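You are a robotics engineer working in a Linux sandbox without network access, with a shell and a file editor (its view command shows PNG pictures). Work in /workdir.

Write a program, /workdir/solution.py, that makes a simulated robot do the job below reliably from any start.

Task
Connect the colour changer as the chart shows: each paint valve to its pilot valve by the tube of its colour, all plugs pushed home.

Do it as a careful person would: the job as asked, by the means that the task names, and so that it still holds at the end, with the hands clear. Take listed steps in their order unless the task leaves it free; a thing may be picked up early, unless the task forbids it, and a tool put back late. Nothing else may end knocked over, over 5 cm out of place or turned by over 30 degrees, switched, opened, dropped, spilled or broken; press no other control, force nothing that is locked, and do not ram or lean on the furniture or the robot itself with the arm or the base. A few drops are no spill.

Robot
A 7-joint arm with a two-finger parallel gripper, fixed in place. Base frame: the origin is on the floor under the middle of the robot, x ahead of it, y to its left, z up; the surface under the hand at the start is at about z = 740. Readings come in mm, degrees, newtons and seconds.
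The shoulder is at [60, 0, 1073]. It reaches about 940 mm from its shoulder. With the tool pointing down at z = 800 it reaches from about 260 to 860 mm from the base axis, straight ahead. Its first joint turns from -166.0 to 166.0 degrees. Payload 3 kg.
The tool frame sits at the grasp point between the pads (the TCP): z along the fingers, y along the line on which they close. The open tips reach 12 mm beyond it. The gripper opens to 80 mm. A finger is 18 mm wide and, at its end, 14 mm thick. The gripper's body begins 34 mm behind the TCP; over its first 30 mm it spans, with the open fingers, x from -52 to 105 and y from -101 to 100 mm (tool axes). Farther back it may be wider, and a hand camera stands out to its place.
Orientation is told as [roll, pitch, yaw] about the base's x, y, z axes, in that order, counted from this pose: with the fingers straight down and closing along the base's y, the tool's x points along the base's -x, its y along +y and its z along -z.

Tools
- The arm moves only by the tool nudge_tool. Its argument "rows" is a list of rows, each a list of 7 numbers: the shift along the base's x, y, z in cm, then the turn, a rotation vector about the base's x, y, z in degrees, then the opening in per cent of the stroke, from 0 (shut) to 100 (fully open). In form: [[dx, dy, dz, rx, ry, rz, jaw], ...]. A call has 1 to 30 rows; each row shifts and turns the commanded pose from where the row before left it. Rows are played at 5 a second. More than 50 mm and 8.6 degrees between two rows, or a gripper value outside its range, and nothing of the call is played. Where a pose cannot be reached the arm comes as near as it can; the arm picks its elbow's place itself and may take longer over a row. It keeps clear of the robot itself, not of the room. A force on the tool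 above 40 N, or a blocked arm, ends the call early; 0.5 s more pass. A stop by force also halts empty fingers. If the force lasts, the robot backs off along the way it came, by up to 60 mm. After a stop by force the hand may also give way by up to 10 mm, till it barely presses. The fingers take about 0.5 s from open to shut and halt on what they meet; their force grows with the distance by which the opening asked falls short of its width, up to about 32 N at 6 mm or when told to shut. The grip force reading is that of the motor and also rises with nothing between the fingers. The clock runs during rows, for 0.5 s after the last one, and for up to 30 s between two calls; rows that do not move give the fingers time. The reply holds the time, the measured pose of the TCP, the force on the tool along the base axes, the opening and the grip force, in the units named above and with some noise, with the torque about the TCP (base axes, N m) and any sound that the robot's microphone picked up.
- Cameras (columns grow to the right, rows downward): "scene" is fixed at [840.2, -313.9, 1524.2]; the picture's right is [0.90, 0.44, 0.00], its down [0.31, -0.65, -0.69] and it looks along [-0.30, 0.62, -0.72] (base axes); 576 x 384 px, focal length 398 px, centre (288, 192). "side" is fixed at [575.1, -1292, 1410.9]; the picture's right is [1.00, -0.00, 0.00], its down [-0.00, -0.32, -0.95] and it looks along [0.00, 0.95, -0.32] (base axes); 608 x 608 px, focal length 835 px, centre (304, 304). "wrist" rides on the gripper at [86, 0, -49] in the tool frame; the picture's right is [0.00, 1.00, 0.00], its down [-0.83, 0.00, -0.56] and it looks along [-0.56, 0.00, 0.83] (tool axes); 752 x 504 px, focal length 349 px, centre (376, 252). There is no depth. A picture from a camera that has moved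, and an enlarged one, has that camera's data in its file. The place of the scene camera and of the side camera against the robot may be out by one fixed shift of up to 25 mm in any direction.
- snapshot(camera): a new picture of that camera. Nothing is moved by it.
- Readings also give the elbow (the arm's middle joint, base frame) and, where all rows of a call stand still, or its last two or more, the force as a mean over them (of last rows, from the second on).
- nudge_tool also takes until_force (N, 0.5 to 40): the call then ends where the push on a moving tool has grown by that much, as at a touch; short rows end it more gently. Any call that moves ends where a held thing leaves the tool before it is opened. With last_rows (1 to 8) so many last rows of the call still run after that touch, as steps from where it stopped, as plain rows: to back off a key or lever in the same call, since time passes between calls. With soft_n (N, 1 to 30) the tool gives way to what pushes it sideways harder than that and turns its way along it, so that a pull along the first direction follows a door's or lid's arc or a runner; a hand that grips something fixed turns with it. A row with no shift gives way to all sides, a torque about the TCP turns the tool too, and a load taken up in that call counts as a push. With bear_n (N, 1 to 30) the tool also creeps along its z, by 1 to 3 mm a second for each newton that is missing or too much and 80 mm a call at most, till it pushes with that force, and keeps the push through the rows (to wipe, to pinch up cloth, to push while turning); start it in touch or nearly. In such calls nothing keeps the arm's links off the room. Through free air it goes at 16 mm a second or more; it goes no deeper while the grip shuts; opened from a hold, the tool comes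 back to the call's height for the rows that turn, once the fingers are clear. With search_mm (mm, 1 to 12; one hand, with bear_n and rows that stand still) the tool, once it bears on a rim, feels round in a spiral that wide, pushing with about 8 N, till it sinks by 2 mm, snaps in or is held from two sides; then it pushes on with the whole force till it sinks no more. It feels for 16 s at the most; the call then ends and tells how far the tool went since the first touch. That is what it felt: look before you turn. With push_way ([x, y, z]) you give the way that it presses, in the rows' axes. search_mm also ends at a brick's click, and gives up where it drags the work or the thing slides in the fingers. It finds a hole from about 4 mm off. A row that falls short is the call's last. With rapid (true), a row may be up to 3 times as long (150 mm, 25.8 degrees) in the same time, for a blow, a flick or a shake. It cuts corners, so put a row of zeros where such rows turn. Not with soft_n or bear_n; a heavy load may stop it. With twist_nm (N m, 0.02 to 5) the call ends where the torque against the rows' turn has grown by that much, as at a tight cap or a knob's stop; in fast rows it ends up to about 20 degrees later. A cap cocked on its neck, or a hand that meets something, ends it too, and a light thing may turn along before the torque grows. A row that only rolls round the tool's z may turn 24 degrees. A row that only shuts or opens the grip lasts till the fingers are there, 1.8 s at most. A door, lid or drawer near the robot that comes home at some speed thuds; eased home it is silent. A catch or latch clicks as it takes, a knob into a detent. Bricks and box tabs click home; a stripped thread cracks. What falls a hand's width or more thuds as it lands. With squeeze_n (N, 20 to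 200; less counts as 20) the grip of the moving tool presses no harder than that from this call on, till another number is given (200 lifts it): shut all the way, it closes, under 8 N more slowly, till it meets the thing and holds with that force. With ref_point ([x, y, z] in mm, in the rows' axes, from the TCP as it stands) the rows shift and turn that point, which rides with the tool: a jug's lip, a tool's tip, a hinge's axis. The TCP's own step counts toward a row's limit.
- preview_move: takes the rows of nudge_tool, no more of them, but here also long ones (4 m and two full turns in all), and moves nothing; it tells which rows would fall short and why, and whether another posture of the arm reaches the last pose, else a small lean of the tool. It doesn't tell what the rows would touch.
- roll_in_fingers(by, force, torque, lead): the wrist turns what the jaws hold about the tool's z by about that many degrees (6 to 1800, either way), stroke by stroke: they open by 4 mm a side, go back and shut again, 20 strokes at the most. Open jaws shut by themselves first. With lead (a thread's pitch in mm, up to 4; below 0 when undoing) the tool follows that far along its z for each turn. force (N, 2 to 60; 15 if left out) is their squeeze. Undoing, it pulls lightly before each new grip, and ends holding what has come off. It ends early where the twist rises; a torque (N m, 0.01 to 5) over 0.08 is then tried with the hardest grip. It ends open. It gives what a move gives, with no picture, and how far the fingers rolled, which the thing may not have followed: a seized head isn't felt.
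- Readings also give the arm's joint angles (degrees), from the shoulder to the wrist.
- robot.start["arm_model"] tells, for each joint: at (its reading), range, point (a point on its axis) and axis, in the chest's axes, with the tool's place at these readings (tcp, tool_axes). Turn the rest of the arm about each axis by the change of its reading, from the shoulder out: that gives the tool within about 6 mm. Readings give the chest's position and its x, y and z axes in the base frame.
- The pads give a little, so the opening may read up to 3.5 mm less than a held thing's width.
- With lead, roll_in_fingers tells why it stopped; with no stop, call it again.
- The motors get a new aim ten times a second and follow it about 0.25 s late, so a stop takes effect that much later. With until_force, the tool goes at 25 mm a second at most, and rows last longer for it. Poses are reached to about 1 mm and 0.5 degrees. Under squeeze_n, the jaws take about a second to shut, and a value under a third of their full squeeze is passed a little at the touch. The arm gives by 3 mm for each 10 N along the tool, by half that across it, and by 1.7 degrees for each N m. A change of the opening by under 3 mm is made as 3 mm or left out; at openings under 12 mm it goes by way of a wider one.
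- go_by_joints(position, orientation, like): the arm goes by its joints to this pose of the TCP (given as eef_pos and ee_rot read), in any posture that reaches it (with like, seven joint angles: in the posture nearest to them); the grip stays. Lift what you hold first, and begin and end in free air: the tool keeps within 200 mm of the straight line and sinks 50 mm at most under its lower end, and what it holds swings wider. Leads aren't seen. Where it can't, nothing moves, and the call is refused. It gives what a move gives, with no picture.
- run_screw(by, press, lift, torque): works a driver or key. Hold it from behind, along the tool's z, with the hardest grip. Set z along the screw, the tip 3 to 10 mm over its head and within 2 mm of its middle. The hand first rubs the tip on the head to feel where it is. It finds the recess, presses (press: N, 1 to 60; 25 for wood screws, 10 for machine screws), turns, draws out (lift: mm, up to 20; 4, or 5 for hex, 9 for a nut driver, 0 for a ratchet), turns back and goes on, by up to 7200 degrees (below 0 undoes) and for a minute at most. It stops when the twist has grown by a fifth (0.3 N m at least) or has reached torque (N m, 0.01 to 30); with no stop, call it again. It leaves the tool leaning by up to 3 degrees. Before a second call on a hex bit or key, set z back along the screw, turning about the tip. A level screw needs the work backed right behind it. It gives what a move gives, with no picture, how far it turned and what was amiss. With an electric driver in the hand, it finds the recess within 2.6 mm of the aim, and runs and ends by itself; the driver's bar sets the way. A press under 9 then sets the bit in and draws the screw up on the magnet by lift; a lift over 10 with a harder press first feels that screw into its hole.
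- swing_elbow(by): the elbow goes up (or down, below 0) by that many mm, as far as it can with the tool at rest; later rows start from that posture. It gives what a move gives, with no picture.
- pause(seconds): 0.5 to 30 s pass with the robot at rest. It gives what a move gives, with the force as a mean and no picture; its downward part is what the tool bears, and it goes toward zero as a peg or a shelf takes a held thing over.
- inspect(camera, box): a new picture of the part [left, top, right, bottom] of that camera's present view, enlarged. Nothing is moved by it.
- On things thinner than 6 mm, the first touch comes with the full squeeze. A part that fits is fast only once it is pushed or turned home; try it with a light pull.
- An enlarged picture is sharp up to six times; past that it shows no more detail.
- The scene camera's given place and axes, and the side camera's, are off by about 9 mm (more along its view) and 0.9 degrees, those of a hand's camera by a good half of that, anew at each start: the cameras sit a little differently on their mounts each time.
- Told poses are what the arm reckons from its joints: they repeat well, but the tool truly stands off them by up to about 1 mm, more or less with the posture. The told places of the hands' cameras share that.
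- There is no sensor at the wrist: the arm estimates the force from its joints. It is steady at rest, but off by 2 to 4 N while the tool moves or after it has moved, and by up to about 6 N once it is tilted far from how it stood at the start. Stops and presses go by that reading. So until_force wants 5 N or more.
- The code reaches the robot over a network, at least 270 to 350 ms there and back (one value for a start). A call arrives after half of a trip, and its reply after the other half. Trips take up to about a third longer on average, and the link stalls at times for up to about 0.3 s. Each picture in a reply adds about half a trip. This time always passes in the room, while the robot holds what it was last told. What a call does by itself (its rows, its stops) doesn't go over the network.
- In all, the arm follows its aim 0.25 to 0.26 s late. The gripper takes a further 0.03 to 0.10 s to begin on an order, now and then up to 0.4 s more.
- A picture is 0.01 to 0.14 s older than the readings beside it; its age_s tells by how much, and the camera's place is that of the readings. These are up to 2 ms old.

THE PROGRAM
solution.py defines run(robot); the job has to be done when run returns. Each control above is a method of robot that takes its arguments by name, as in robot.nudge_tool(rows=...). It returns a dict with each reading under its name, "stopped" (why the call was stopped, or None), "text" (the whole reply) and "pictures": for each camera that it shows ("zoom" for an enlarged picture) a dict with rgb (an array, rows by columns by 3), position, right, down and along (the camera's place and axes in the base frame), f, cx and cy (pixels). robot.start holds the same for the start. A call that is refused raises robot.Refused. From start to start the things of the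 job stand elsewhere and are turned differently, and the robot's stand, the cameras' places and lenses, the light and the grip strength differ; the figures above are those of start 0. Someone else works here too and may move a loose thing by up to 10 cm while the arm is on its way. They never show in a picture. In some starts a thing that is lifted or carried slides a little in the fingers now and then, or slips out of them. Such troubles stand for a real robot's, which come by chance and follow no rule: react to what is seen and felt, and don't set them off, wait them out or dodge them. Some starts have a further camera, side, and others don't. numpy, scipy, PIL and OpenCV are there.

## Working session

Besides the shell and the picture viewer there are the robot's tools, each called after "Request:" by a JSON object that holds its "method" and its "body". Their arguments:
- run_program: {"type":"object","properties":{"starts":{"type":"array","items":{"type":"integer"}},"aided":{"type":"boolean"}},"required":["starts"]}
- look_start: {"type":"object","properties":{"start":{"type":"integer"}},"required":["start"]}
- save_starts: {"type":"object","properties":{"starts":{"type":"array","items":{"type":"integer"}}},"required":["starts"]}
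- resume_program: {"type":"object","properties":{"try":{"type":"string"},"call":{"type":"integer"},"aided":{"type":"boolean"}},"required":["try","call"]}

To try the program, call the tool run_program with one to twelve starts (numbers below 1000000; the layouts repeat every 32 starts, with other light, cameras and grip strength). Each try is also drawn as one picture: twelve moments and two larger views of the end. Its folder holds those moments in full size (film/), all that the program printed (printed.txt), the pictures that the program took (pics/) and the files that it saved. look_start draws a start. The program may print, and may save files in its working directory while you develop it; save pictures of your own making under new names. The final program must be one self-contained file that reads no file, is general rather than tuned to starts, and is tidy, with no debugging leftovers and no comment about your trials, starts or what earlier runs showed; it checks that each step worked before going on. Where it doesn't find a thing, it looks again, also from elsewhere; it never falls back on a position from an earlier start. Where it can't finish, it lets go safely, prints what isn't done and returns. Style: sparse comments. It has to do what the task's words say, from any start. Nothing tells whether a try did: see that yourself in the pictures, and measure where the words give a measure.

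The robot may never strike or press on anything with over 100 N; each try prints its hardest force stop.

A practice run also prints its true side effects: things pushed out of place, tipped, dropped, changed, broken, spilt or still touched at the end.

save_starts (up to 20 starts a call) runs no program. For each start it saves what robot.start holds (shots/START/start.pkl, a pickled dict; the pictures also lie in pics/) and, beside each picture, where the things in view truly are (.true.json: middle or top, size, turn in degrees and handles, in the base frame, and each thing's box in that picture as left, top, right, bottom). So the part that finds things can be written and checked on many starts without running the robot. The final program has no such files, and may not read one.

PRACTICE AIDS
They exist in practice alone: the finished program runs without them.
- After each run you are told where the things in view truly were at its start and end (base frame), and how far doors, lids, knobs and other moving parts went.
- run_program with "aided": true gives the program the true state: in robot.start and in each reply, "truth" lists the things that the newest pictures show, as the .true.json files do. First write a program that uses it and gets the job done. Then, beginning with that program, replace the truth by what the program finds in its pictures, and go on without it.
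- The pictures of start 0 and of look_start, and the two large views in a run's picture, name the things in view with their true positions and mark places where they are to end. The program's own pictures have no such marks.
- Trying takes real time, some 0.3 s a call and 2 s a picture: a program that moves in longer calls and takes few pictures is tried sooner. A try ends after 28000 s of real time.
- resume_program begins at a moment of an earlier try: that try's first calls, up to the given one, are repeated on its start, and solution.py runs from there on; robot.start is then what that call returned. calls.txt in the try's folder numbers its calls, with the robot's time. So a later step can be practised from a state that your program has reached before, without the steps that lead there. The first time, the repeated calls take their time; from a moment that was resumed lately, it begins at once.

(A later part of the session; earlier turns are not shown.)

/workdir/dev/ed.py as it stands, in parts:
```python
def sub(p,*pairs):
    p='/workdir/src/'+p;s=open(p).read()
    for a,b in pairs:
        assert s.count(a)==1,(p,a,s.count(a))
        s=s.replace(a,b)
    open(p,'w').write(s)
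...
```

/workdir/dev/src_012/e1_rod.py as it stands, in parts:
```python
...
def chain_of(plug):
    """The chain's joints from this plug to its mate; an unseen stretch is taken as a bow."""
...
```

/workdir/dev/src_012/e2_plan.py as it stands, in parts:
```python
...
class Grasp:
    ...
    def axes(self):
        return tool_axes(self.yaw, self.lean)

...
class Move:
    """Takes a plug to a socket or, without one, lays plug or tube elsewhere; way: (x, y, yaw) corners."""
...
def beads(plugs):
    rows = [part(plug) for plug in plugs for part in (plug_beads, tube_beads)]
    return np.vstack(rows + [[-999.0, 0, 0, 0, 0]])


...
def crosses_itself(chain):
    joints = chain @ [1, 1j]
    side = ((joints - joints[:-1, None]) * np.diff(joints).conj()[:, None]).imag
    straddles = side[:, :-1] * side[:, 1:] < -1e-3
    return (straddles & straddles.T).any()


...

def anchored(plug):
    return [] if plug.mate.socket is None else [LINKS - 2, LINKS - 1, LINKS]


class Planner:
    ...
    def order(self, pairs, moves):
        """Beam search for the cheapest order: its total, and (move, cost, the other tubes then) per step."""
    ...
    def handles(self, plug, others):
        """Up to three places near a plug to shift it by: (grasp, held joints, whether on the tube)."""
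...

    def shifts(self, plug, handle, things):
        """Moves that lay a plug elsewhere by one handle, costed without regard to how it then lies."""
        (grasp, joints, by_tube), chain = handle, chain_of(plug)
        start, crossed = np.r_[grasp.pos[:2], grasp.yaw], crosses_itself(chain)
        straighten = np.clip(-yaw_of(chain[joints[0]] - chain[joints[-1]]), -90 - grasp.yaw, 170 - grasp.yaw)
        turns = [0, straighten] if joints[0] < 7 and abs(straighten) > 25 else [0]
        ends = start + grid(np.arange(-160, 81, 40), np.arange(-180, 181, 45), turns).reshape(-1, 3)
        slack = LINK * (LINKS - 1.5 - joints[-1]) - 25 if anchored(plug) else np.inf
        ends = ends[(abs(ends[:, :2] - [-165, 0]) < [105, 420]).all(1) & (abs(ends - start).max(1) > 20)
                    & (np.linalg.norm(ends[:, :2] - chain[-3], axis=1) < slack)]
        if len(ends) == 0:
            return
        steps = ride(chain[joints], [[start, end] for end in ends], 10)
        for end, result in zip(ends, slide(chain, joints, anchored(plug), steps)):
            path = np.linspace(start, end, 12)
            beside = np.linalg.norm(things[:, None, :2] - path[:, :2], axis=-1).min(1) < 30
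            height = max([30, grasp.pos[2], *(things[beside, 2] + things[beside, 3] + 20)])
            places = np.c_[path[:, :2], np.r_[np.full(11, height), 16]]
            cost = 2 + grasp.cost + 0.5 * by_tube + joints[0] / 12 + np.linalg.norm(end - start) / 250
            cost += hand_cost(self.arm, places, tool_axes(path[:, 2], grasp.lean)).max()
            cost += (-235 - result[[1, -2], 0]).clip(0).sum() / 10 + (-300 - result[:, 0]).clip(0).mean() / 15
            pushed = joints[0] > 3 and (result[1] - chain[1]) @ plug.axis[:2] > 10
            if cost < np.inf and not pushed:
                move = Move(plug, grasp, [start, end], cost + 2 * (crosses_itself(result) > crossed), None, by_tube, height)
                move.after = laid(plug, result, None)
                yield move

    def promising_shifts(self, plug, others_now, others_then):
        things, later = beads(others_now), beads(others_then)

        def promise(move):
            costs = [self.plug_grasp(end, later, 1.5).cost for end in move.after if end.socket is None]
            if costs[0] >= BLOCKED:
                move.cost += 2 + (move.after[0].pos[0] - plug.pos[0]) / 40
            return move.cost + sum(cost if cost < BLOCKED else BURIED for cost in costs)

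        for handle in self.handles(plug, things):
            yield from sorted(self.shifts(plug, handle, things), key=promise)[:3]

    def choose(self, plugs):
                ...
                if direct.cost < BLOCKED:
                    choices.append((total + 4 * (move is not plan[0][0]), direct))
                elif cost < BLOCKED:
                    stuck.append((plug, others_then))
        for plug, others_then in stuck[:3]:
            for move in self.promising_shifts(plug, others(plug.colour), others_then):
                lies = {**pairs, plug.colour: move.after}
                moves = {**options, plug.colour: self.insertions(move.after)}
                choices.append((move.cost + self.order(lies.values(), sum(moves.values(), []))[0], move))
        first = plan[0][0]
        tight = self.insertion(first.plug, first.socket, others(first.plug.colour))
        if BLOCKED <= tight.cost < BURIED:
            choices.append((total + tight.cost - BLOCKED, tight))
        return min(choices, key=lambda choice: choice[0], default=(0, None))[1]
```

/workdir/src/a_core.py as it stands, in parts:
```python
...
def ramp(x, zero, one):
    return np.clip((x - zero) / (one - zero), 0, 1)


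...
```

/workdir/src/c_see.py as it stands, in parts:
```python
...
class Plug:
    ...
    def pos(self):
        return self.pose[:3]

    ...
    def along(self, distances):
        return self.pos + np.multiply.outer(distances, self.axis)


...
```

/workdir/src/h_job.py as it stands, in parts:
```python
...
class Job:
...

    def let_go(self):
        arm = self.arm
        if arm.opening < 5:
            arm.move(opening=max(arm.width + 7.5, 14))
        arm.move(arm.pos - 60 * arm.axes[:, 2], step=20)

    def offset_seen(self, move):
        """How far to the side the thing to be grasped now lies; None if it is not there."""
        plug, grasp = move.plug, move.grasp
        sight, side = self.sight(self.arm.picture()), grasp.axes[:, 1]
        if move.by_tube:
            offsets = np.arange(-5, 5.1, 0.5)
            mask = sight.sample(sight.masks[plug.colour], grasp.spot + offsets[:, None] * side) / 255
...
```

```bash
cd /workdir && cat src/f_arm.py src/a_core.py
```

```text
class Arm:
    """Moves the tool and takes wrist pictures, all in the work frame."""

    def __init__(self, robot):
        self.robot = robot
        self.frame, self.mount = np.array([0, 0, BENCH_Z, 0]), np.zeros(6)
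        self.reading = robot.start
        self.opening = self.reading["grip_width"]
        self.shoulder_in_base = np.array(self.reading["chest position"]) + [60, 0, 0]
        self.aim = self.pose_in_base()
        self.heard = set()

    def pose_in_base(self):
        turn = Rotation.from_euler("xyz", self.reading["ee_rot"], degrees=True).as_matrix()
        return np.array(self.reading["eef_pos"]), turn @ TOOL_DOWN

    def local(self, point):
        return (point - self.frame[:3]) @ turn_z(self.frame[3])

    @property
    def pos(self):
        return self.local(self.pose_in_base()[0])

    @property
    def axes(self):
        return turn_z(-self.frame[3]) @ self.pose_in_base()[1]

    @property
    def force(self):
        return np.array(self.reading["wrist_force"]) @ turn_z(self.frame[3])

    @property
    def width(self):
        return self.reading["grip_width"]

    def stretch(self, pos, axes):
        """Distance from the shoulder to the wrist's centre."""
        along = axes[..., 2]
        out = pos - 207 * along - self.local(self.shoulder_in_base)
        axial = (out * along).sum(-1)
        return np.hypot(axial, np.sqrt((out ** 2).sum(-1) - axial ** 2) - 88)

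    def rows(self, poses, step):
        turn, (here, facing), rows = turn_z(self.frame[3]), self.aim, []
        for pos, axes in poses:
            there = here if pos is None else turn @ pos + self.frame[:3]
            turned = facing if axes is None else turn @ axes
            spin = Rotation.from_matrix(turned @ facing.T).as_rotvec(degrees=True)
            count = int(max(np.linalg.norm(there - here) / step, np.linalg.norm(spin) / 8)) + 1
            row = np.r_[(there - here) / 10, spin] / count
            rows += [row.tolist() + [float(np.clip(self.opening / 0.8, 0, 100))]] * count
            here, facing = there, turned
        return rows, (here, facing)

    def follow(self, poses, opening=None, step=45.0, rest=0, **options):
        """Goes through the poses; False if the move was stopped."""
        if opening is not None:
            self.opening = opening
        rows, aim = self.rows(poses, step)
        rows += [[0.0] * 6 + rows[-1][6:]] * rest
        for first in range(0, len(rows), 30):
            self.note(self.robot.nudge_tool(rows=rows[first:first + 30], **options))
            if self.reading["stopped"] or "out of reach" in self.reading["text"]:
                return False
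        if "bear_n" not in options:
            self.aim = aim
        return True

    def note(self, reading):
        self.reading = reading
        self.aim = self.pose_in_base()
        for line in reading["text"].splitlines():
            if line.startswith("heard:"):
                self.heard |= {sound for sound in ("snap", "pop") if sound in line}
        TRACE(self)  # DEV

    def settle(self, pos, axes=None, **options):
        """Goes to a pose in free air and counts further moves from where the tool comes to rest."""
        done = self.move(pos, axes, rest=2, **options)
        self.aim = self.pose_in_base()
        return done

    def move(self, pos=None, axes=None, **options):
        return self.follow([(pos, axes)], **options)

    def ease_to(self, pos, axes=None):
        """Goes to a pose, slowly over the last few mm, and stops at a touch."""
        way = pos - self.pos
        poses = [(pos - short * unit(way), axes) for short in np.arange(min(np.linalg.norm(way), 5) // 1, -1, -1)]
        return self.follow(poses, until_force=10)

    def unwind(self):
        """Draws the hand up and back with the wrist as it stands, and takes the plain posture there."""
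        joints, inward = self.reading["joint angles"], self.inward(self.pos)
        forearm_rise, flipped = abs(joints[1]) + joints[3] - 115, abs(joints[4]) > 80
        tilt = Rotation.from_rotvec(flipped * forearm_rise * np.cross(UP, inward), degrees=True)
        pos = np.r_[(self.local(self.shoulder_in_base) - 450 * inward)[:2], 340]
        self.move(pos, tilt.as_matrix() @ self.axes)
        LOG("UNWIND", np.array(joints), np.array(self.reading["joint angles"]), self.pos)  # DEV
        if self.pos[2] > 270:
            bearing = float(yaw_of(-inward) + self.frame[3])
            with suppress(self.robot.Refused):
                self.note(self.robot.go_by_joints(position=self.aim[0].tolist(), orientation=[0, 0, bearing],
                                                  like=[bearing, -20, 0, 135, 0, 65, 0]))
            self.settle(None)

    def travel(self, pos, axes):
        """Goes to a pose high above the bench, with the hand open and the arm unwound."""
        if self.pos[2] < 125:
            self.move(np.r_[self.pos[:2], 140])
        if (np.abs(self.reading["joint angles"])[[2, 4]] > [45, 80]).any():
            self.unwind()
        if not self.move(pos, axes, opening=80, rest=1):
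            self.unwind()
            self.move(pos, axes, rest=1)

    def picture(self):
        return self.robot.snapshot(camera="wrist")["pictures"]["wrist"]

    def inward(self, pos):
        return unit((self.local(self.shoulder_in_base) - pos) * [1, 1, 0])

    def picture_from(self, pos, axes):
        while self.stretch(pos, axes) > REACH - 20:
            pos = pos + 5 * self.inward(pos)
        self.travel(pos, axes)
        return self.picture()

    def picture_of(self, target, eye):
        """A picture of a point, from as near to eye as the arm reaches."""
        while True:
            along = unit(np.subtract(target, eye))
            roll = np.arcsin(np.clip(along[1] / CAMERA_ALONG[2], -0.7, 0.7))
            lean = np.arctan2(along[0], -along[2]) + np.arctan2(CAMERA_ALONG[0], CAMERA_ALONG[2] * np.cos(roll))
            axes = tool_axes(0, np.degrees(lean), np.degrees(roll))
            pos = eye - axes @ CAMERA_AT
            if self.stretch(pos, axes) <= REACH - 20:
                return self.picture_from(pos, axes)
            eye = eye + 5 * self.inward(pos)

    def view(self, picture):
        return View(picture, self.frame, self.mount)


"""Connects the colour changer's pilot tubes as its chart shows.

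Lengths are mm, angles degrees. The work frame lies on the bench under the middle of the
socket row: x into the valve blocks, y along them to the left, z up.
"""
from contextlib import suppress

import cv2
import numpy as np
from scipy import ndimage
from scipy.optimize import least_squares, linear_sum_assignment
from scipy.spatial.transform import Rotation

COLOURS = ("red", "orange", "yellow", "green", "blue", "purple", "white", "brown")
HUES = {"red": 0, "orange": 25, "yellow": 52, "green": 130, "blue": 218, "purple": 274}

# The colour changer
BENCH_Z = 740.0
PAINT_Y = np.array([119.0, 85, 51, 17, -17, -51, -85, -119])
PILOT_Y = np.array([286.0, 252, 218, 184, -184, -218, -252, -286])
SOCKET_Y = np.r_[PAINT_Y, PILOT_Y]
SOCKET_Z, LABEL_Z, CAP_X, CAP_Z = 39.8, 62.0, 25.0, 111.0

# A plug's pin, barrel and ferrule: (rear, front, rear radius, front radius) from the barrel's middle
PLUG_PARTS = np.array([[13.0, 25, 2.5, 2.5], [-13, 13, 6.4, 6.4], [-22, -13, 3, 4.5]])
PLUG_TIP, PLUG_SHOULDER, PLUG_TAIL, PLUG_R = 25.0, 13.0, -22.0, 6.5
IN_SOCKET = np.array([11, 4, 5, 14, 18])
TUBE_LENGTH, TUBE_R, TUBE_STEP = 360.0, 2.2, 5.0

# The arm
REACH = 700.0
CAMERA_AT, CAMERA_ALONG = np.array([86, 0, -48.5]), np.array([-0.562, 0, 0.827])
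BETWEEN_FINGERS = [253, 339, 499, 504]
TOOL_DOWN = np.diag([-1.0, 1.0, -1.0])
UP = np.array([0.0, 0.0, 1.0])


class GiveUp(Exception):
    pass


def unit(v):
    return v / np.maximum(np.linalg.norm(v, axis=-1, keepdims=True), 1e-9)


def wrap(angle):
    return (angle + 180) % 360 - 180


def turn_z(angle):
    return Rotation.from_euler("z", angle, degrees=True).as_matrix()


def heading(yaw, pitch=0.0):
    yaw, pitch = np.broadcast_arrays(np.radians(yaw), np.radians(pitch))
    return np.stack([np.cos(yaw) * np.cos(pitch), np.sin(yaw) * np.cos(pitch), np.sin(pitch)], -1)


def yaw_of(v):
    return np.degrees(np.arctan2(v[..., 1], v[..., 0]))


def tool_axes(yaw=0.0, lean=0.0, roll=0.0):
    """Tool axes as columns; a positive lean swings the fingertips forward."""
    angles = np.stack(np.broadcast_arrays(roll, -lean, yaw), -1)
    return Rotation.from_euler("xyz", angles, degrees=True).as_matrix() @ TOOL_DOWN


def grid(xs, ys, zs):
    return np.stack(np.meshgrid(xs, ys, zs, indexing="ij"), -1).astype(np.float32).squeeze()


def blur(image, sigma):
    return cv2.GaussianBlur(image.astype(np.float32), (0, 0), sigma)


def ramp(x, zero, one):
    return np.clip((x - zero) / (one - zero), 0, 1)


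def lookup(image, pixels):
    """Bilinear values of an image at pixel places of any shape; zero outside."""
    flat = pixels.reshape(-1, 2)
    width = min(max(len(flat), 1), 4096)
    padded = np.zeros((len(flat) // width + 1, width, 2), np.float32)
    padded.reshape(-1, 2)[:len(flat)] = flat.clip(-9, 9999)
    source = image if image.dtype == np.uint8 else image.astype(np.float32, copy=False)
    values = cv2.remap(source, padded, None, cv2.INTER_LINEAR).astype(np.float32)
    depth = image.shape[2:]
    return values.reshape(-1, *depth)[:len(flat)].reshape(pixels.shape[:-1] + depth)


class View:
    """A picture with its camera in the work frame (frame: x, y, z, yaw in the base frame)."""

    def __init__(self, picture, frame, mount=np.zeros(6)):
        told = np.stack([picture[k] for k in ("right", "down", "along")], 1)
        told = Rotation.from_matrix(told).as_matrix()
        back = turn_z(-frame[3])
        self.pos = back @ (picture["position"] + told @ mount[:3] - frame[:3])
        self.axes = back @ told @ Rotation.from_rotvec(mount[3:], degrees=True).as_matrix()
        self.f, self.centre = picture["f"], np.array([picture["cx"], picture["cy"]]) - 0.5
        self.rgb = picture["rgb"]

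    def project(self, points):
        q = (points - self.pos) @ self.axes
        return q[..., :2] * (self.f / np.maximum(q[..., 2:], 1.0)) + self.centre

    def sample(self, image, points):
        return lookup(image, self.project(points))

    def shows(self, points):
        uv = self.project(points)
        return ((uv >= 0) & (uv <= np.array(self.rgb.shape[1::-1]) - 1)).all(-1)
```

```bash
cd /workdir && cat dev/build.sh dev/devhooks.py dev/t8.py dev/t21.py dev/stat.sh dev/tr.sh; cat src/e1_rod.py; ls runs | tail -30
```

```text
#!/bin/bash
cd /workdir
if [ "$1" = final ]; then cat src/*.py | grep -v '# DEV$' > solution.py
else cat src/a_core.py dev/devhooks.py $(ls src/*.py | tail -n +2) > solution.py; fi
python3 -m py_compile solution.py && wc -l solution.py
import pickle, time
np.set_printoptions(precision=1, suppress=True, linewidth=200)
CALLS = [0]
def LOG(*a):
    with open("log.txt", "a") as f: print(f"[{CALLS[0]}]", *[np.round(x, 2) if isinstance(x, (float, np.floating)) else x for x in a], file=f)
def SAY(*a):
    print(f'[{CALLS[0]}]', *[np.round(x, 2) if isinstance(x, (float, np.floating)) else x for x in a])
STD = ('clock','eef_pos','ee_rot','wrist_force','wrist_torque','grip_width','grip_force','joint angles','elbow','chest position','chest axes',"joints allow a turn about the tool's z of",'mean force')
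def TRACE(arm):
    r = arm.reading
    extra = [l for l in r['text'].split('\n') if l.split(':')[0] not in STD]
    with open('trace.txt', 'a') as f:
        print(CALLS[0], r['clock'], arm.pos, np.array(r['ee_rot']) - [0, 0, arm.frame[3]], 'F', arm.force, 'w', arm.width, np.array(r['joint angles']).round(), extra, file=f)
def SAVE(name, obj):
    pickle.dump(obj, open(f'{CALLS[0]:04d}_{name}.pkl', 'wb'))
class Counted:
    def __init__(s, robot): s._r = robot
    def __getattr__(s, k):
        a = getattr(s._r, k)
        if k in ('start', 'Refused'): return a
        def f(**kw):
            CALLS[0] += 1
            return a(**kw)
        return f


# planner rollouts on the model
import lib
from lib import *
lib.LOG=lambda *a:0
ims=[]
for r,idx in [(a.split(':')[0],int(a.split(':')[1])) for a in sys.argv[1:]]:
    frame,mount,plugs=load_survey(sorted(glob.glob(rundir(r)+'/*survey.pkl'))[idx]);plugs=[p for p in plugs if p.mate]
    P=Planner(fake_arm(r,frame),SOCK);out=[]
    for n in range(26):
        t=time.time();m=P.choose(plugs)
        if m is None: break
        p=m.plug;ch=chain_of(p);P.tried.append(m)
        if m.socket: j=[0,1,2];way=[(*m.grasp.pos[:2],p.pose[3]),*m.way,(-18.5,m.socket,0)]
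        else:
            k=np.linalg.norm((ch[1:]+ch[:-1])/2-m.grasp.spot[:2],axis=1).argmin();j=[k,k+1] if m.by_tube else [0,1,2];way=m.way
        res=slide(ch,j,anchored(p),ride(ch[j],[way]))[0]
        if not m.socket:
            def ex(im,Q):
                cv2.arrowedLine(im,Q(way[0]),Q(way[1]),(0,0,0),2);cv2.polylines(im,[np.array([Q(q) for q in res])],False,(255,0,255),1)
            ims.append(topview(plugs,.5,extra=ex,labels=False))
        plugs=[q for q in plugs if q.colour!=p.colour]+list(laid(p,res,m.socket))
        out.append(f"{p.colour[:3]}>{m.socket or 'DRAG'}({m.cost:.1f},{time.time()-t:.0f}s)")
    print(r,sum(p.socket is None for p in plugs),' '.join(out))
if ims: tile(ims,3)
import lib
from lib import *
lib.LOG=lambda *a:0
rows=[]
for d in sorted(sum([glob.glob(f'/workdir/runs/{a}_start*') for a in sys.argv[1:]],[])):
    r=os.path.basename(d);L=list(log_rows(r))
    for i,(c,l) in enumerate(L):
        if not l.startswith('DRAG'): continue
        before=[x for _,x in L[:i] if x.startswith('plan')][-1];nxt=[(cc,x) for cc,x in L[i:] if x.startswith('plan')]
        if not nxt: continue
        failed=any(x=='PICK FAILED' for cc,x in L if c<cc<nxt[0][0])
        n=nums(l);frame,mount,plugs=load_survey(f'{d}/{c:04d}_survey.pkl');_,_,after=load_survey(f'{d}/{nxt[0][0]:04d}_survey.pkl')
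        col=l.split()[1];p=min([p for p in plugs if p.colour==col],key=lambda p:np.linalg.norm(p.pos-n[:3]));ch=chain_of(p);bt='True' in l
        k=np.linalg.norm((ch[1:]+ch[:-1])/2-n[8:10],axis=1).argmin();j=[k,k+1] if bt else [0,1,2]
        way=[np.r_[n[8:10],n[11]],n[5:8]];res=slide(ch,j,anchored(p),ride(ch[j],[way]))[0]
        sw=np.linspace(ch,res,15)[2:];sw=sw[np.linalg.norm(sw-ch,axis=-1)>12]
        touched={q.colour for q in plugs if q.colour!=col and len(sw) and np.linalg.norm(beads([q])[:,None,:2]-sw,axis=-1).min()<8}
        moved=[min(np.linalg.norm(q.pos-a.pos) for a in after if a.colour==q.colour) for q in plugs if q.colour!=col and q.score]
        err=max(min(np.linalg.norm(e.pos-a.pos) for a in after if a.colour==col) for e in laid(p,res,None))
        rows.append((len(touched),r[4:],c,j[0],int(np.linalg.norm(way[1][:2]-way[0][:2])),n[-1],float(before.split()[1]),round(float(before.split()[1])-float(nxt[0][1].split()[1]),1),int(sum(m>10 for m in moved)),int(err),failed))
for t in range(5):
    x=[r for r in rows if r[0]==t and not r[-1]]
    if x: print('touched',t,'n',len(x),'gain',np.mean([r[7] for r in x]).round(1),[r[7] for r in x],'moved',np.mean([r[8] for r in x]).round(1),'err',np.median([r[9] for r in x]))
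for lo,hi in ((0,60),(60,110),(110,160),(160,300)):
    x=[r for r in rows if lo<=r[4]<hi and not r[-1]];print('dist',lo,len(x),'gain',np.mean([r[7] for r in x]).round(1),'moved',np.mean([r[8] for r in x]).round(1),'err',np.median([r[9] for r in x]))
for lo,hi in ((0,1),(1,6),(6,10),(10,30)):
    x=[r for r in rows if lo<=r[3]<hi and not r[-1]];print('joint',lo,len(x),'gain',np.mean([r[7] for r in x]).round(1),'moved',np.mean([r[8] for r in x]).round(1),'err',np.median([r[9] for r in x]))
print('ok',sorted(float(r[5]) for r in rows if not r[-1] and r[5]>1.2),'failed',sorted(float(r[5]) for r in rows if r[-1]))
#!/bin/bash
for d in /workdir/runs/$1_start*; do echo "$(basename $d) $(tail -1 $d/calls.txt | cut -d' ' -f2)s: $(grep -oE '^\[[0-9]+\] (PICK FAILED|[A-Z]{3,}( [A-Z]{4,})?[0-9]?|NO SNAP|weak)' $d/log.txt | cut -d' ' -f2- | sort | uniq -c | awk '{n=$1;$1="";printf "%s=%s",$0,n}')"; done
#!/bin/bash
awk -v a=$2 -v b=$3 '$1>=a && $1<=b' /workdir/runs/$1/trace.txt | sed -E "s/'stops so far: ([0-9]+), the hardest at ([0-9]+) N'/S\1:\2/; s/ +/ /g; s/; the commanded.*//; s/the force on the tool //" | cut -c1-230
awk -F'[][]' -v a=$2 -v b=$3 '$2>=a && $2<=b' /workdir/runs/$1/log.txt | grep -v plan | sed -E 's/ +/ /g'
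# A tube with its two plugs as a chain of links on the bench
LINK, LINKS = 20.0, 22
BENDING, PLUG_DRAG = 2600.0, 5.0


def resample(line, count):
    arc = np.r_[0, np.linalg.norm(np.diff(line, axis=0), axis=1).cumsum()]
    return np.stack([np.interp(np.linspace(0, arc[-1], count), arc, column) for column in line.T], 1)


def chain_of(plug):
    """The chain's joints from this plug to its mate; an unseen stretch is taken as a bow."""
    line, back = plug.tube[:, :2], plug.mate.tube[::-1, :2]
    full = int(TUBE_LENGTH / TUBE_STEP) + 1
    if len(line) < len(back):
        line = line[:max(full - len(back), 1)]
    else:
        back = back[-max(full - len(line), 1):]
    gap, missing = back[0] - line[-1], TUBE_STEP * (full + 1 - len(line) - len(back))
    middle, out = line[-1] + gap / 2, unit(gap[::-1] * [1, -1])
    out *= np.sign(out @ (middle - (line[-5:][0] + back[:5][-1]) / 2))
    depth = 0.5 * np.sqrt(max(missing ** 2 - 1.5 * gap @ gap, 0))
    turn = np.linspace(0, np.pi, 9)[:, None]
    bow = middle - gap / 2 * np.cos(turn) + depth * out * np.sin(turn)
    ends = PLUG_TAIL + LINK * np.array([2.0, 1])
    return np.vstack([plug.along(ends)[:, :2], resample(np.vstack([line, bow, back]), LINKS - 3),
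                      plug.mate.along(ends[::-1])[:, :2]])


def slide(chain, held, fixed, steps):
    """Where a chain ends up, by bending against friction, for many ways of the held joints.

    steps: (way, step, held joint, xy); fixed: the joints that stay in a socket.
    """
    index = np.arange(LINKS + 1)
    drag = np.where((index < 3) | (index > LINKS - 3), PLUG_DRAG, 1.0)
    lengths = np.linalg.norm(np.diff(chain, axis=0), axis=1)
    angles = np.unwrap(np.radians(yaw_of(np.diff(chain, axis=0))))
    middle = np.exp(-0.5 * ((index[1:-1] - LINKS / 2) / 1.3) ** 2)
    rest = 0.95 * np.pi * np.sign(np.diff(angles) @ middle ** 0.3) * middle / middle.sum()
    stiffness = BENDING * np.r_[50, 2, np.ones(LINKS - 5), 2, 50]
    bend = np.c_[np.zeros((LINKS - 1, 2)), np.diff(np.eye(LINKS), axis=0)]
    elastic = bend.T @ (stiffness[:, None] * bend) + np.diag(np.r_[0, 0, np.full(LINKS, BENDING)])
    before = np.tri(LINKS + 1, LINKS, -1)
    state = np.tile(np.r_[chain[0], angles], (len(steps), 1))

    def shape():
        links = lengths * np.exp(1j * state[:, 2:])
        return state[:, :1] + 1j * state[:, 1:2] + links @ before.T, links

    for step in np.moveaxis(steps @ [1, 1j], 1, 0):
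        start = shape()[0]
        for slack in (3.0, 0.5, 0.2, 0.1):
            joints, links = shape()
            weight, target = drag / (abs(joints - start) + slack), start.copy()
            wall = (joints.real > -6) & (abs(joints.imag) < 307)
            weight[wall], target[wall] = weight[wall] + 3, -6 + 1j * joints.imag[wall]
            weight[:, held], target[:, held] = 3000, step
            weight[:, fixed], target[:, fixed] = 3000, chain[fixed] @ [1, 1j]
            jacobian = np.concatenate([np.broadcast_to([1, 1j], joints.shape + (2,)),
                                       1j * links[:, None] * before], 2)
            weighted = (jacobian.conj() * weight[..., None]).swapaxes(1, 2)
            force = (weighted @ (target - joints)[..., None]).real
            force -= ((stiffness * (state @ bend.T - rest)) @ bend)[..., None]
            state += np.linalg.solve((weighted @ jacobian).real + elastic, force)[..., 0]
    joints = shape()[0]
    return np.stack([joints.real, joints.imag], -1)


def ride(points, ways, count=20):
    """Steps of points that ride with the hand along ways of (x, y, yaw) corners."""
    poses = np.array([resample(np.array(way, float), count + 1) for way in ways])
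    places, turns = poses[..., :2] @ [1, 1j], np.exp(1j * np.radians(poses[..., 2] - poses[:, :1, 2]))
    moved = places[:, 1:, None] + turns[:, 1:, None] * (points @ [1, 1j] - places[:, :1, None])
    return np.stack([moved.real, moved.imag], -1)


008_start25
008_start6
009_start0
009_start12
009_start18
009_start25
010_start0
010_start12
010_start18
010_start25
010_start5
010_start6
011_start33
011_start34
011_start35
011_start36
011_start39
011_start63
012_start10259
012_start1032
012_start11284
012_start12309
012_start2057
012_start3082
012_start4107
012_start5133
012_start6158
012_start7183
012_start8208
012_start9233
```

```bash
cd /workdir && grep -n "hardest at 5" runs/012_start4107/trace.txt | head -2 | cut -c1-400; n=$(grep "hardest at 5" runs/012_start4107/trace.txt | head -1 | cut -d' ' -f1); dev/tr.sh 012_start4107 $((n-14)) $((n+4))
```

```text
545:782 1603.5 [-150.8 -224.5  171.7] [-11.5  -8.3 -26.6] F [-0.4 -2.5 -0.3] w 80.0 [ 10.  31.   8. 102. -24.  42.  17.] ['stops so far: 1, the hardest at 52 N', 'stopped in row 6: the force on the tool passed its limit at 52 N (the readings are from after the stop); the commanded pose is now the measured one']
546:783 1606.7 [-351.7 -107.2  339.5] [-11.3  -8.1 -25.8] F [ 0.7 -0.4 -1.2] w 80.0 [  9. -21.  10. 142. -10.  51.   6.] ['stops so far: 1, the hardest at 52 N']
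769 1572.0 [-165.7 -142.3 149.1] [ -0.1 -24.8 -54.8] F [ 0. 1.7 -1.3] w 79.6 [ 28. 24. -7. 121. -37. 17. 65.] []
770 1573.8 [-165.9 -142. 74.2] [ -0.1 -24.8 -54.7] F [ 0.6 -0.6 -1.4] w 79.6 [ 32. 34. -12. 119. -42. 9. 73.] []
772 1576.2 [-165.9 -142. 74.2] [ -0.1 -24.8 -54.8] F [ 0.5 -0.5 -1.4] w 12.6 [ 32. 34. -12. 119. -42. 9. 73.] []
773 1580.7 [-148.6 -164.4 14.5] [ 0.1 -25. -55.2] F [-0.7 1.6 2.3] w 12.6 [ 31. 45. -14. 110. -41. 6. 74.] []
774 1581.9 [-148.7 -164.6 15.5] [ 0.1 -25. -55.3] F [ 0.7 -0.1 -0.6] w 12.6 [ 31. 45. -14. 110. -41. 6. 74.] []
775 1588.1 [-148.5 -164.6 15.6] [ 0.1 -25. -55.2] F [ 0.8 -0.1 -0.7] w 4.2 [ 31. 45. -14. 110. -41. 6. 74.] []
776 1592.3 [-146.5 -198.8 37.9] [ 0.5 -25. -55.2] F [ 3.2 4.7 -1.6] w 4.4 [ 24. 43. -8. 108. -41. 8. 68.] ["stopped in row 5: changed by as much as was asked
777 1593.7 [-153.4 -172.7 37.5] [ 0.3 -25. -55.2] F [ 0.6 -1.4 -0.7] w 4.4 [ 28. 42. -12. 112. -42. 7. 72.] []
778 1596.4 [-156.8 -175.6 16.7] [ 0.3 -25. -55.2] F [1.7 0.3 0.5] w 4.4 [ 29. 45. -13. 111. -42. 5. 73.] []
779 1597.8 [-156.8 -175.6 16.8] [ 0.3 -25. -55.2] F [ 0.8 -0.1 0.2] w 14.5 [ 29. 45. -13. 111. -42. 5. 73.] []
780 1599.5 [-173.2 -158.7 71.1] [ 0.6 -25.4 -55.3] F [ 8.7 -3.8 -3.2] w 14.9 [ 31. 34. -14. 119. -43. 7. 73.] []
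781 1601.4 [-168.8 -161.4 133.7] [ 0.6 -25.3 -55.3] F [ 29.5 -5.3 -20.5] w 17.4 [ 26. 26. -8. 121. -38. 14. 66.] []
782 1603.5 [-150.8 -224.5 171.7] [-11.5 -8.3 -26.6] F [-0.4 -2.5 -0.3] w 80.0 [ 10. 31. 8. 102. -24. 42. 17.] [S1:52, 'stopped in row 6: passed its limit at 52 N (the readings are from after the stop)
783 1606.7 [-351.7 -107.2 339.5] [-11.3 -8.1 -25.8] F [ 0.7 -0.4 -1.2] w 80.0 [ 9. -21. 10. 142. -10. 51. 6.] [S1:52]
784 1608.2 [-355.1 -111.7 339.8] [ -0.2 -0.1 -29.1] F [ 2.5 0.7 -1.1] w 80.0 [ 15. -17. 1. 136. 0. 61. 0.] [S1:52]
785 1609.8 [-355. -111.7 339.8] [ -0.2 -0.1 -29.1] F [ 2.5 0.6 -1. ] w 80.0 [ 15. -17. 1. 136. 0. 61. 0.] [S1:52]
786 1612.7 [-131. -318.6 224.8] [-13.4 12.5 0.2] F [ 0.8 -0.4 -0.4] w 80.0 [ 15. 46. -1. 65. -18. 74. -26.] [S1:52]
[768] survey 16 seated 11 latched 11
[768] DRAG purple [ -76.5 -125.5 8.2 61.9 -11.9] to [-150.2 -345.4 -55.1] [-150.2 -165.4 15.7] -55.09 25.0 True cost 9.99 6.27
[771] hover tube 1.0 1.68
[773] down [ 0.2 0.1 -1.2] [-0.7 1.6 2.3]
[775] shut 4.2
[776] SNAG [-146.5 -198.8 37.9] [ 3.2 4.7 -1.6]
[777] shifted [-153.4 -172.7 37.5] [ 0.6 -1.4 -0.7] 4.4
[783] UNWIND [ 10.4 30.6 8.3 102.1 -23.8 41.5 16.7] [ 9.4 -21.4 10.2 142. -9.7 51.4 6.3] [-351.7 -107.2 339.5]
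```

```bash
cd /workdir/dev && cat > /tmp/e.py <<'EOF'
import sys; sys.path.insert(0,'/workdir/dev')
from ed import *
sub('h_job.py',('''    def let_go(self):
        arm = self.arm
        if arm.opening < 5:
            arm.move(opening=max(arm.width + 7.5, 14))
        arm.move(arm.pos - 60 * arm.axes[:, 2], step=20)
''','''    def let_go(self):
        """Opens the fingers and rises; where a tube hangs on them, it sinks again and tries beside."""
        arm = self.arm
        if arm.opening < 5:
            arm.move(opening=max(arm.width + 7.5, 14))
        clear = arm.pos - 55 * arm.axes[:, 2]
        arm.move(clear, step=15)
        for aside in (0, 30, -30):
            arm.move(clear + aside * arm.axes[:, 1], opening=80)
            if arm.move(np.r_[arm.pos[:2], max(clear[2], 130)], until_force=12):
                break
'''))
sub('e2_plan.py',('''def anchored(plug):''','''def swept(chain, result, others):
    """How many other tubes a chain would brush on its way from one lie to the next."""
    trail = np.linspace(chain, result, 15)
    trail = trail[np.linalg.norm(trail - chain, axis=-1) > 12]
    return len({plug.colour for plug in others if (cdist(plug.tube[:, :2], trail) < 8).any()
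                or (cdist(plug.along(np.array([-10, 5, 20]))[:, :2], trail) < 11).any()})


def anchored(plug):'''),
('''    def shifts(self, plug, handle, things):''','''    def shifts(self, plug, handle, others):'''),
('''        (grasp, joints, by_tube), chain = handle, chain_of(plug)
''','''        (grasp, joints, by_tube), chain, things = handle, chain_of(plug), beads(others)
'''),
('''                move = Move(plug, grasp, [start, end], cost + 2 * (crosses_itself(result) > crossed), None, by_tube, height)
''','''                cost += 2 * (crosses_itself(result) > crossed) + np.interp(swept(chain, result, others), [0, 1, 2, 4], [0, 0.8, 2.6, 4])
                move = Move(plug, grasp, [start, end], cost, None, by_tube, height)
'''),
('''        things, later = beads(others_now), beads(others_then)
''','''        later = beads(others_then)
'''),
('''        for handle in self.handles(plug, things):
            yield from sorted(self.shifts(plug, handle, things), key=promise)[:3]''','''        for handle in self.handles(plug, beads(others_now)):
            yield from sorted(self.shifts(plug, handle, others_now), key=promise)[:3]'''),
('''                choices.append((move.cost + self.order(lies.values(), sum(moves.values(), []))[0], move))
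''','''                gain = total - self.order(lies.values(), sum(moves.values(), []))[0]
                chance = 1 - 0.75 * ramp(move.grasp.cost, 2, 5)
                choices.append((total + move.cost - min(gain, chance * gain), move))
'''))
sub('a_core.py',('from scipy.spatial.transform','from scipy.spatial.distance import cdist\nfrom scipy.spatial.transform'))
EOF
python3 /tmp/e.py && ./build.sh && time python3 t8.py 012_start4107:0 012_start11284:0 012_start2057:0 012_start3082:0 011_start34:0
```

```text
1572 solution.py
012_start4107 0 blu>DRAG(4.1,8s) gre>218.0(0.1,5s) gre>17.0(0.1,4s) ora>85.0(0.0,4s) ora>184.0(1.1,3s) yel>DRAG(3.9,3s) yel>286.0(0.4,1s) yel>51.0(1.4,1s) whi>-85.0(0.0,1s) whi>-286.0(0.0,0s) pur>-184.0(0.0,0s) pur>DRAG(3.4,1s) pur>-51.0(0.0,0s) blu>-252.0(0.0,0s) blu>-17.0(0.6,0s) bro>-119.0(0.1,0s) bro>-218.0(0.3,0s) red>119.0(0.1,0s) red>252.0(0.3,0s)
012_start11284 0 pur>DRAG(3.8,11s) bro>DRAG(3.6,10s) ora>DRAG(6.3,4s) yel>286.0(0.0,1s) yel>51.0(0.0,1s) gre>218.0(0.0,1s) gre>17.0(0.2,1s) ora>85.0(0.9,1s) ora>184.0(0.3,1s) whi>-286.0(0.0,1s) whi>-85.0(0.0,0s) blu>-252.0(0.0,0s) blu>-17.0(0.2,0s) pur>-184.0(1.5,0s) pur>-51.0(0.4,0s) red>119.0(0.0,0s) red>252.0(0.2,0s) bro>-119.0(0.0,0s) bro>-218.0(0.6,0s)
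012_start2057 0 yel>DRAG(3.5,8s) pur>DRAG(5.2,5s) gre>17.0(0.0,1s) gre>218.0(0.0,1s) ora>85.0(0.1,1s) ora>184.0(0.2,1s) yel>51.0(0.5,1s) yel>286.0(0.8,1s) blu>-252.0(0.1,1s) blu>-17.0(0.2,0s) pur>-184.0(0.0,0s) pur>-51.0(0.9,0s) whi>-85.0(0.1,0s) whi>-286.0(0.1,0s) red>119.0(0.1,0s) red>252.0(0.2,0s) bro>-119.0(0.0,0s) bro>-218.0(0.3,0s)
012_start3082 0 ora>DRAG(3.9,11s) blu>DRAG(3.5,4s) gre>17.0(0.0,1s) gre>218.0(0.0,1s) yel>51.0(0.7,1s) yel>286.0(1.0,1s) ora>85.0(0.7,1s) ora>184.0(1.0,1s) red>119.0(0.0,1s) red>252.0(1.5,1s) pur>-184.0(0.2,1s) pur>-51.0(0.0,0s) whi>-85.0(0.0,0s) whi>-286.0(0.1,0s) bro>-119.0(0.1,0s) bro>-218.0(0.3,0s) blu>-252.0(0.0,0s) blu>-17.0(0.2,0s)
011_start34 0 yel>DRAG(6.3,5s) gre>17.0(0.0,1s) gre>218.0(0.0,1s) ora>85.0(0.0,1s) ora>184.0(0.1,1s) yel>286.0(0.0,1s) yel>51.0(1.0,1s) pur>-184.0(0.0,1s) blu>-17.0(0.0,0s) blu>-252.0(0.0,0s) pur>-51.0(0.6,0s) whi>-85.0(0.0,0s) whi>-286.0(0.2,0s) bro>-119.0(0.0,0s) bro>-218.0(2.1,0s) red>119.0(0.0,0s) red>252.0(0.2,0s)
real	2m1.847s
user	2m34.936s
sys	0m0.451s
```

```bash
cd /workdir && rm -rf dev/src_013 && cp -r src dev/src_013 && python3 -c "
print([l+32*(500+37*i) for i,l in enumerate((8,13,14,16,19,22,23,24,26))])"; free -m; df -h /workdir | tail -1; du -sh runs
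```

```text
[16008, 17197, 18382, 19568, 20755, 21942, 23127, 24312, 25498]
               total        used        free      shared  buff/cache   available
Mem:            3984         346        3393          13         478        3638
Swap:              0           0           0
/dev/vda        252G  5.1G   77G   7% /
3.5G	runs
```

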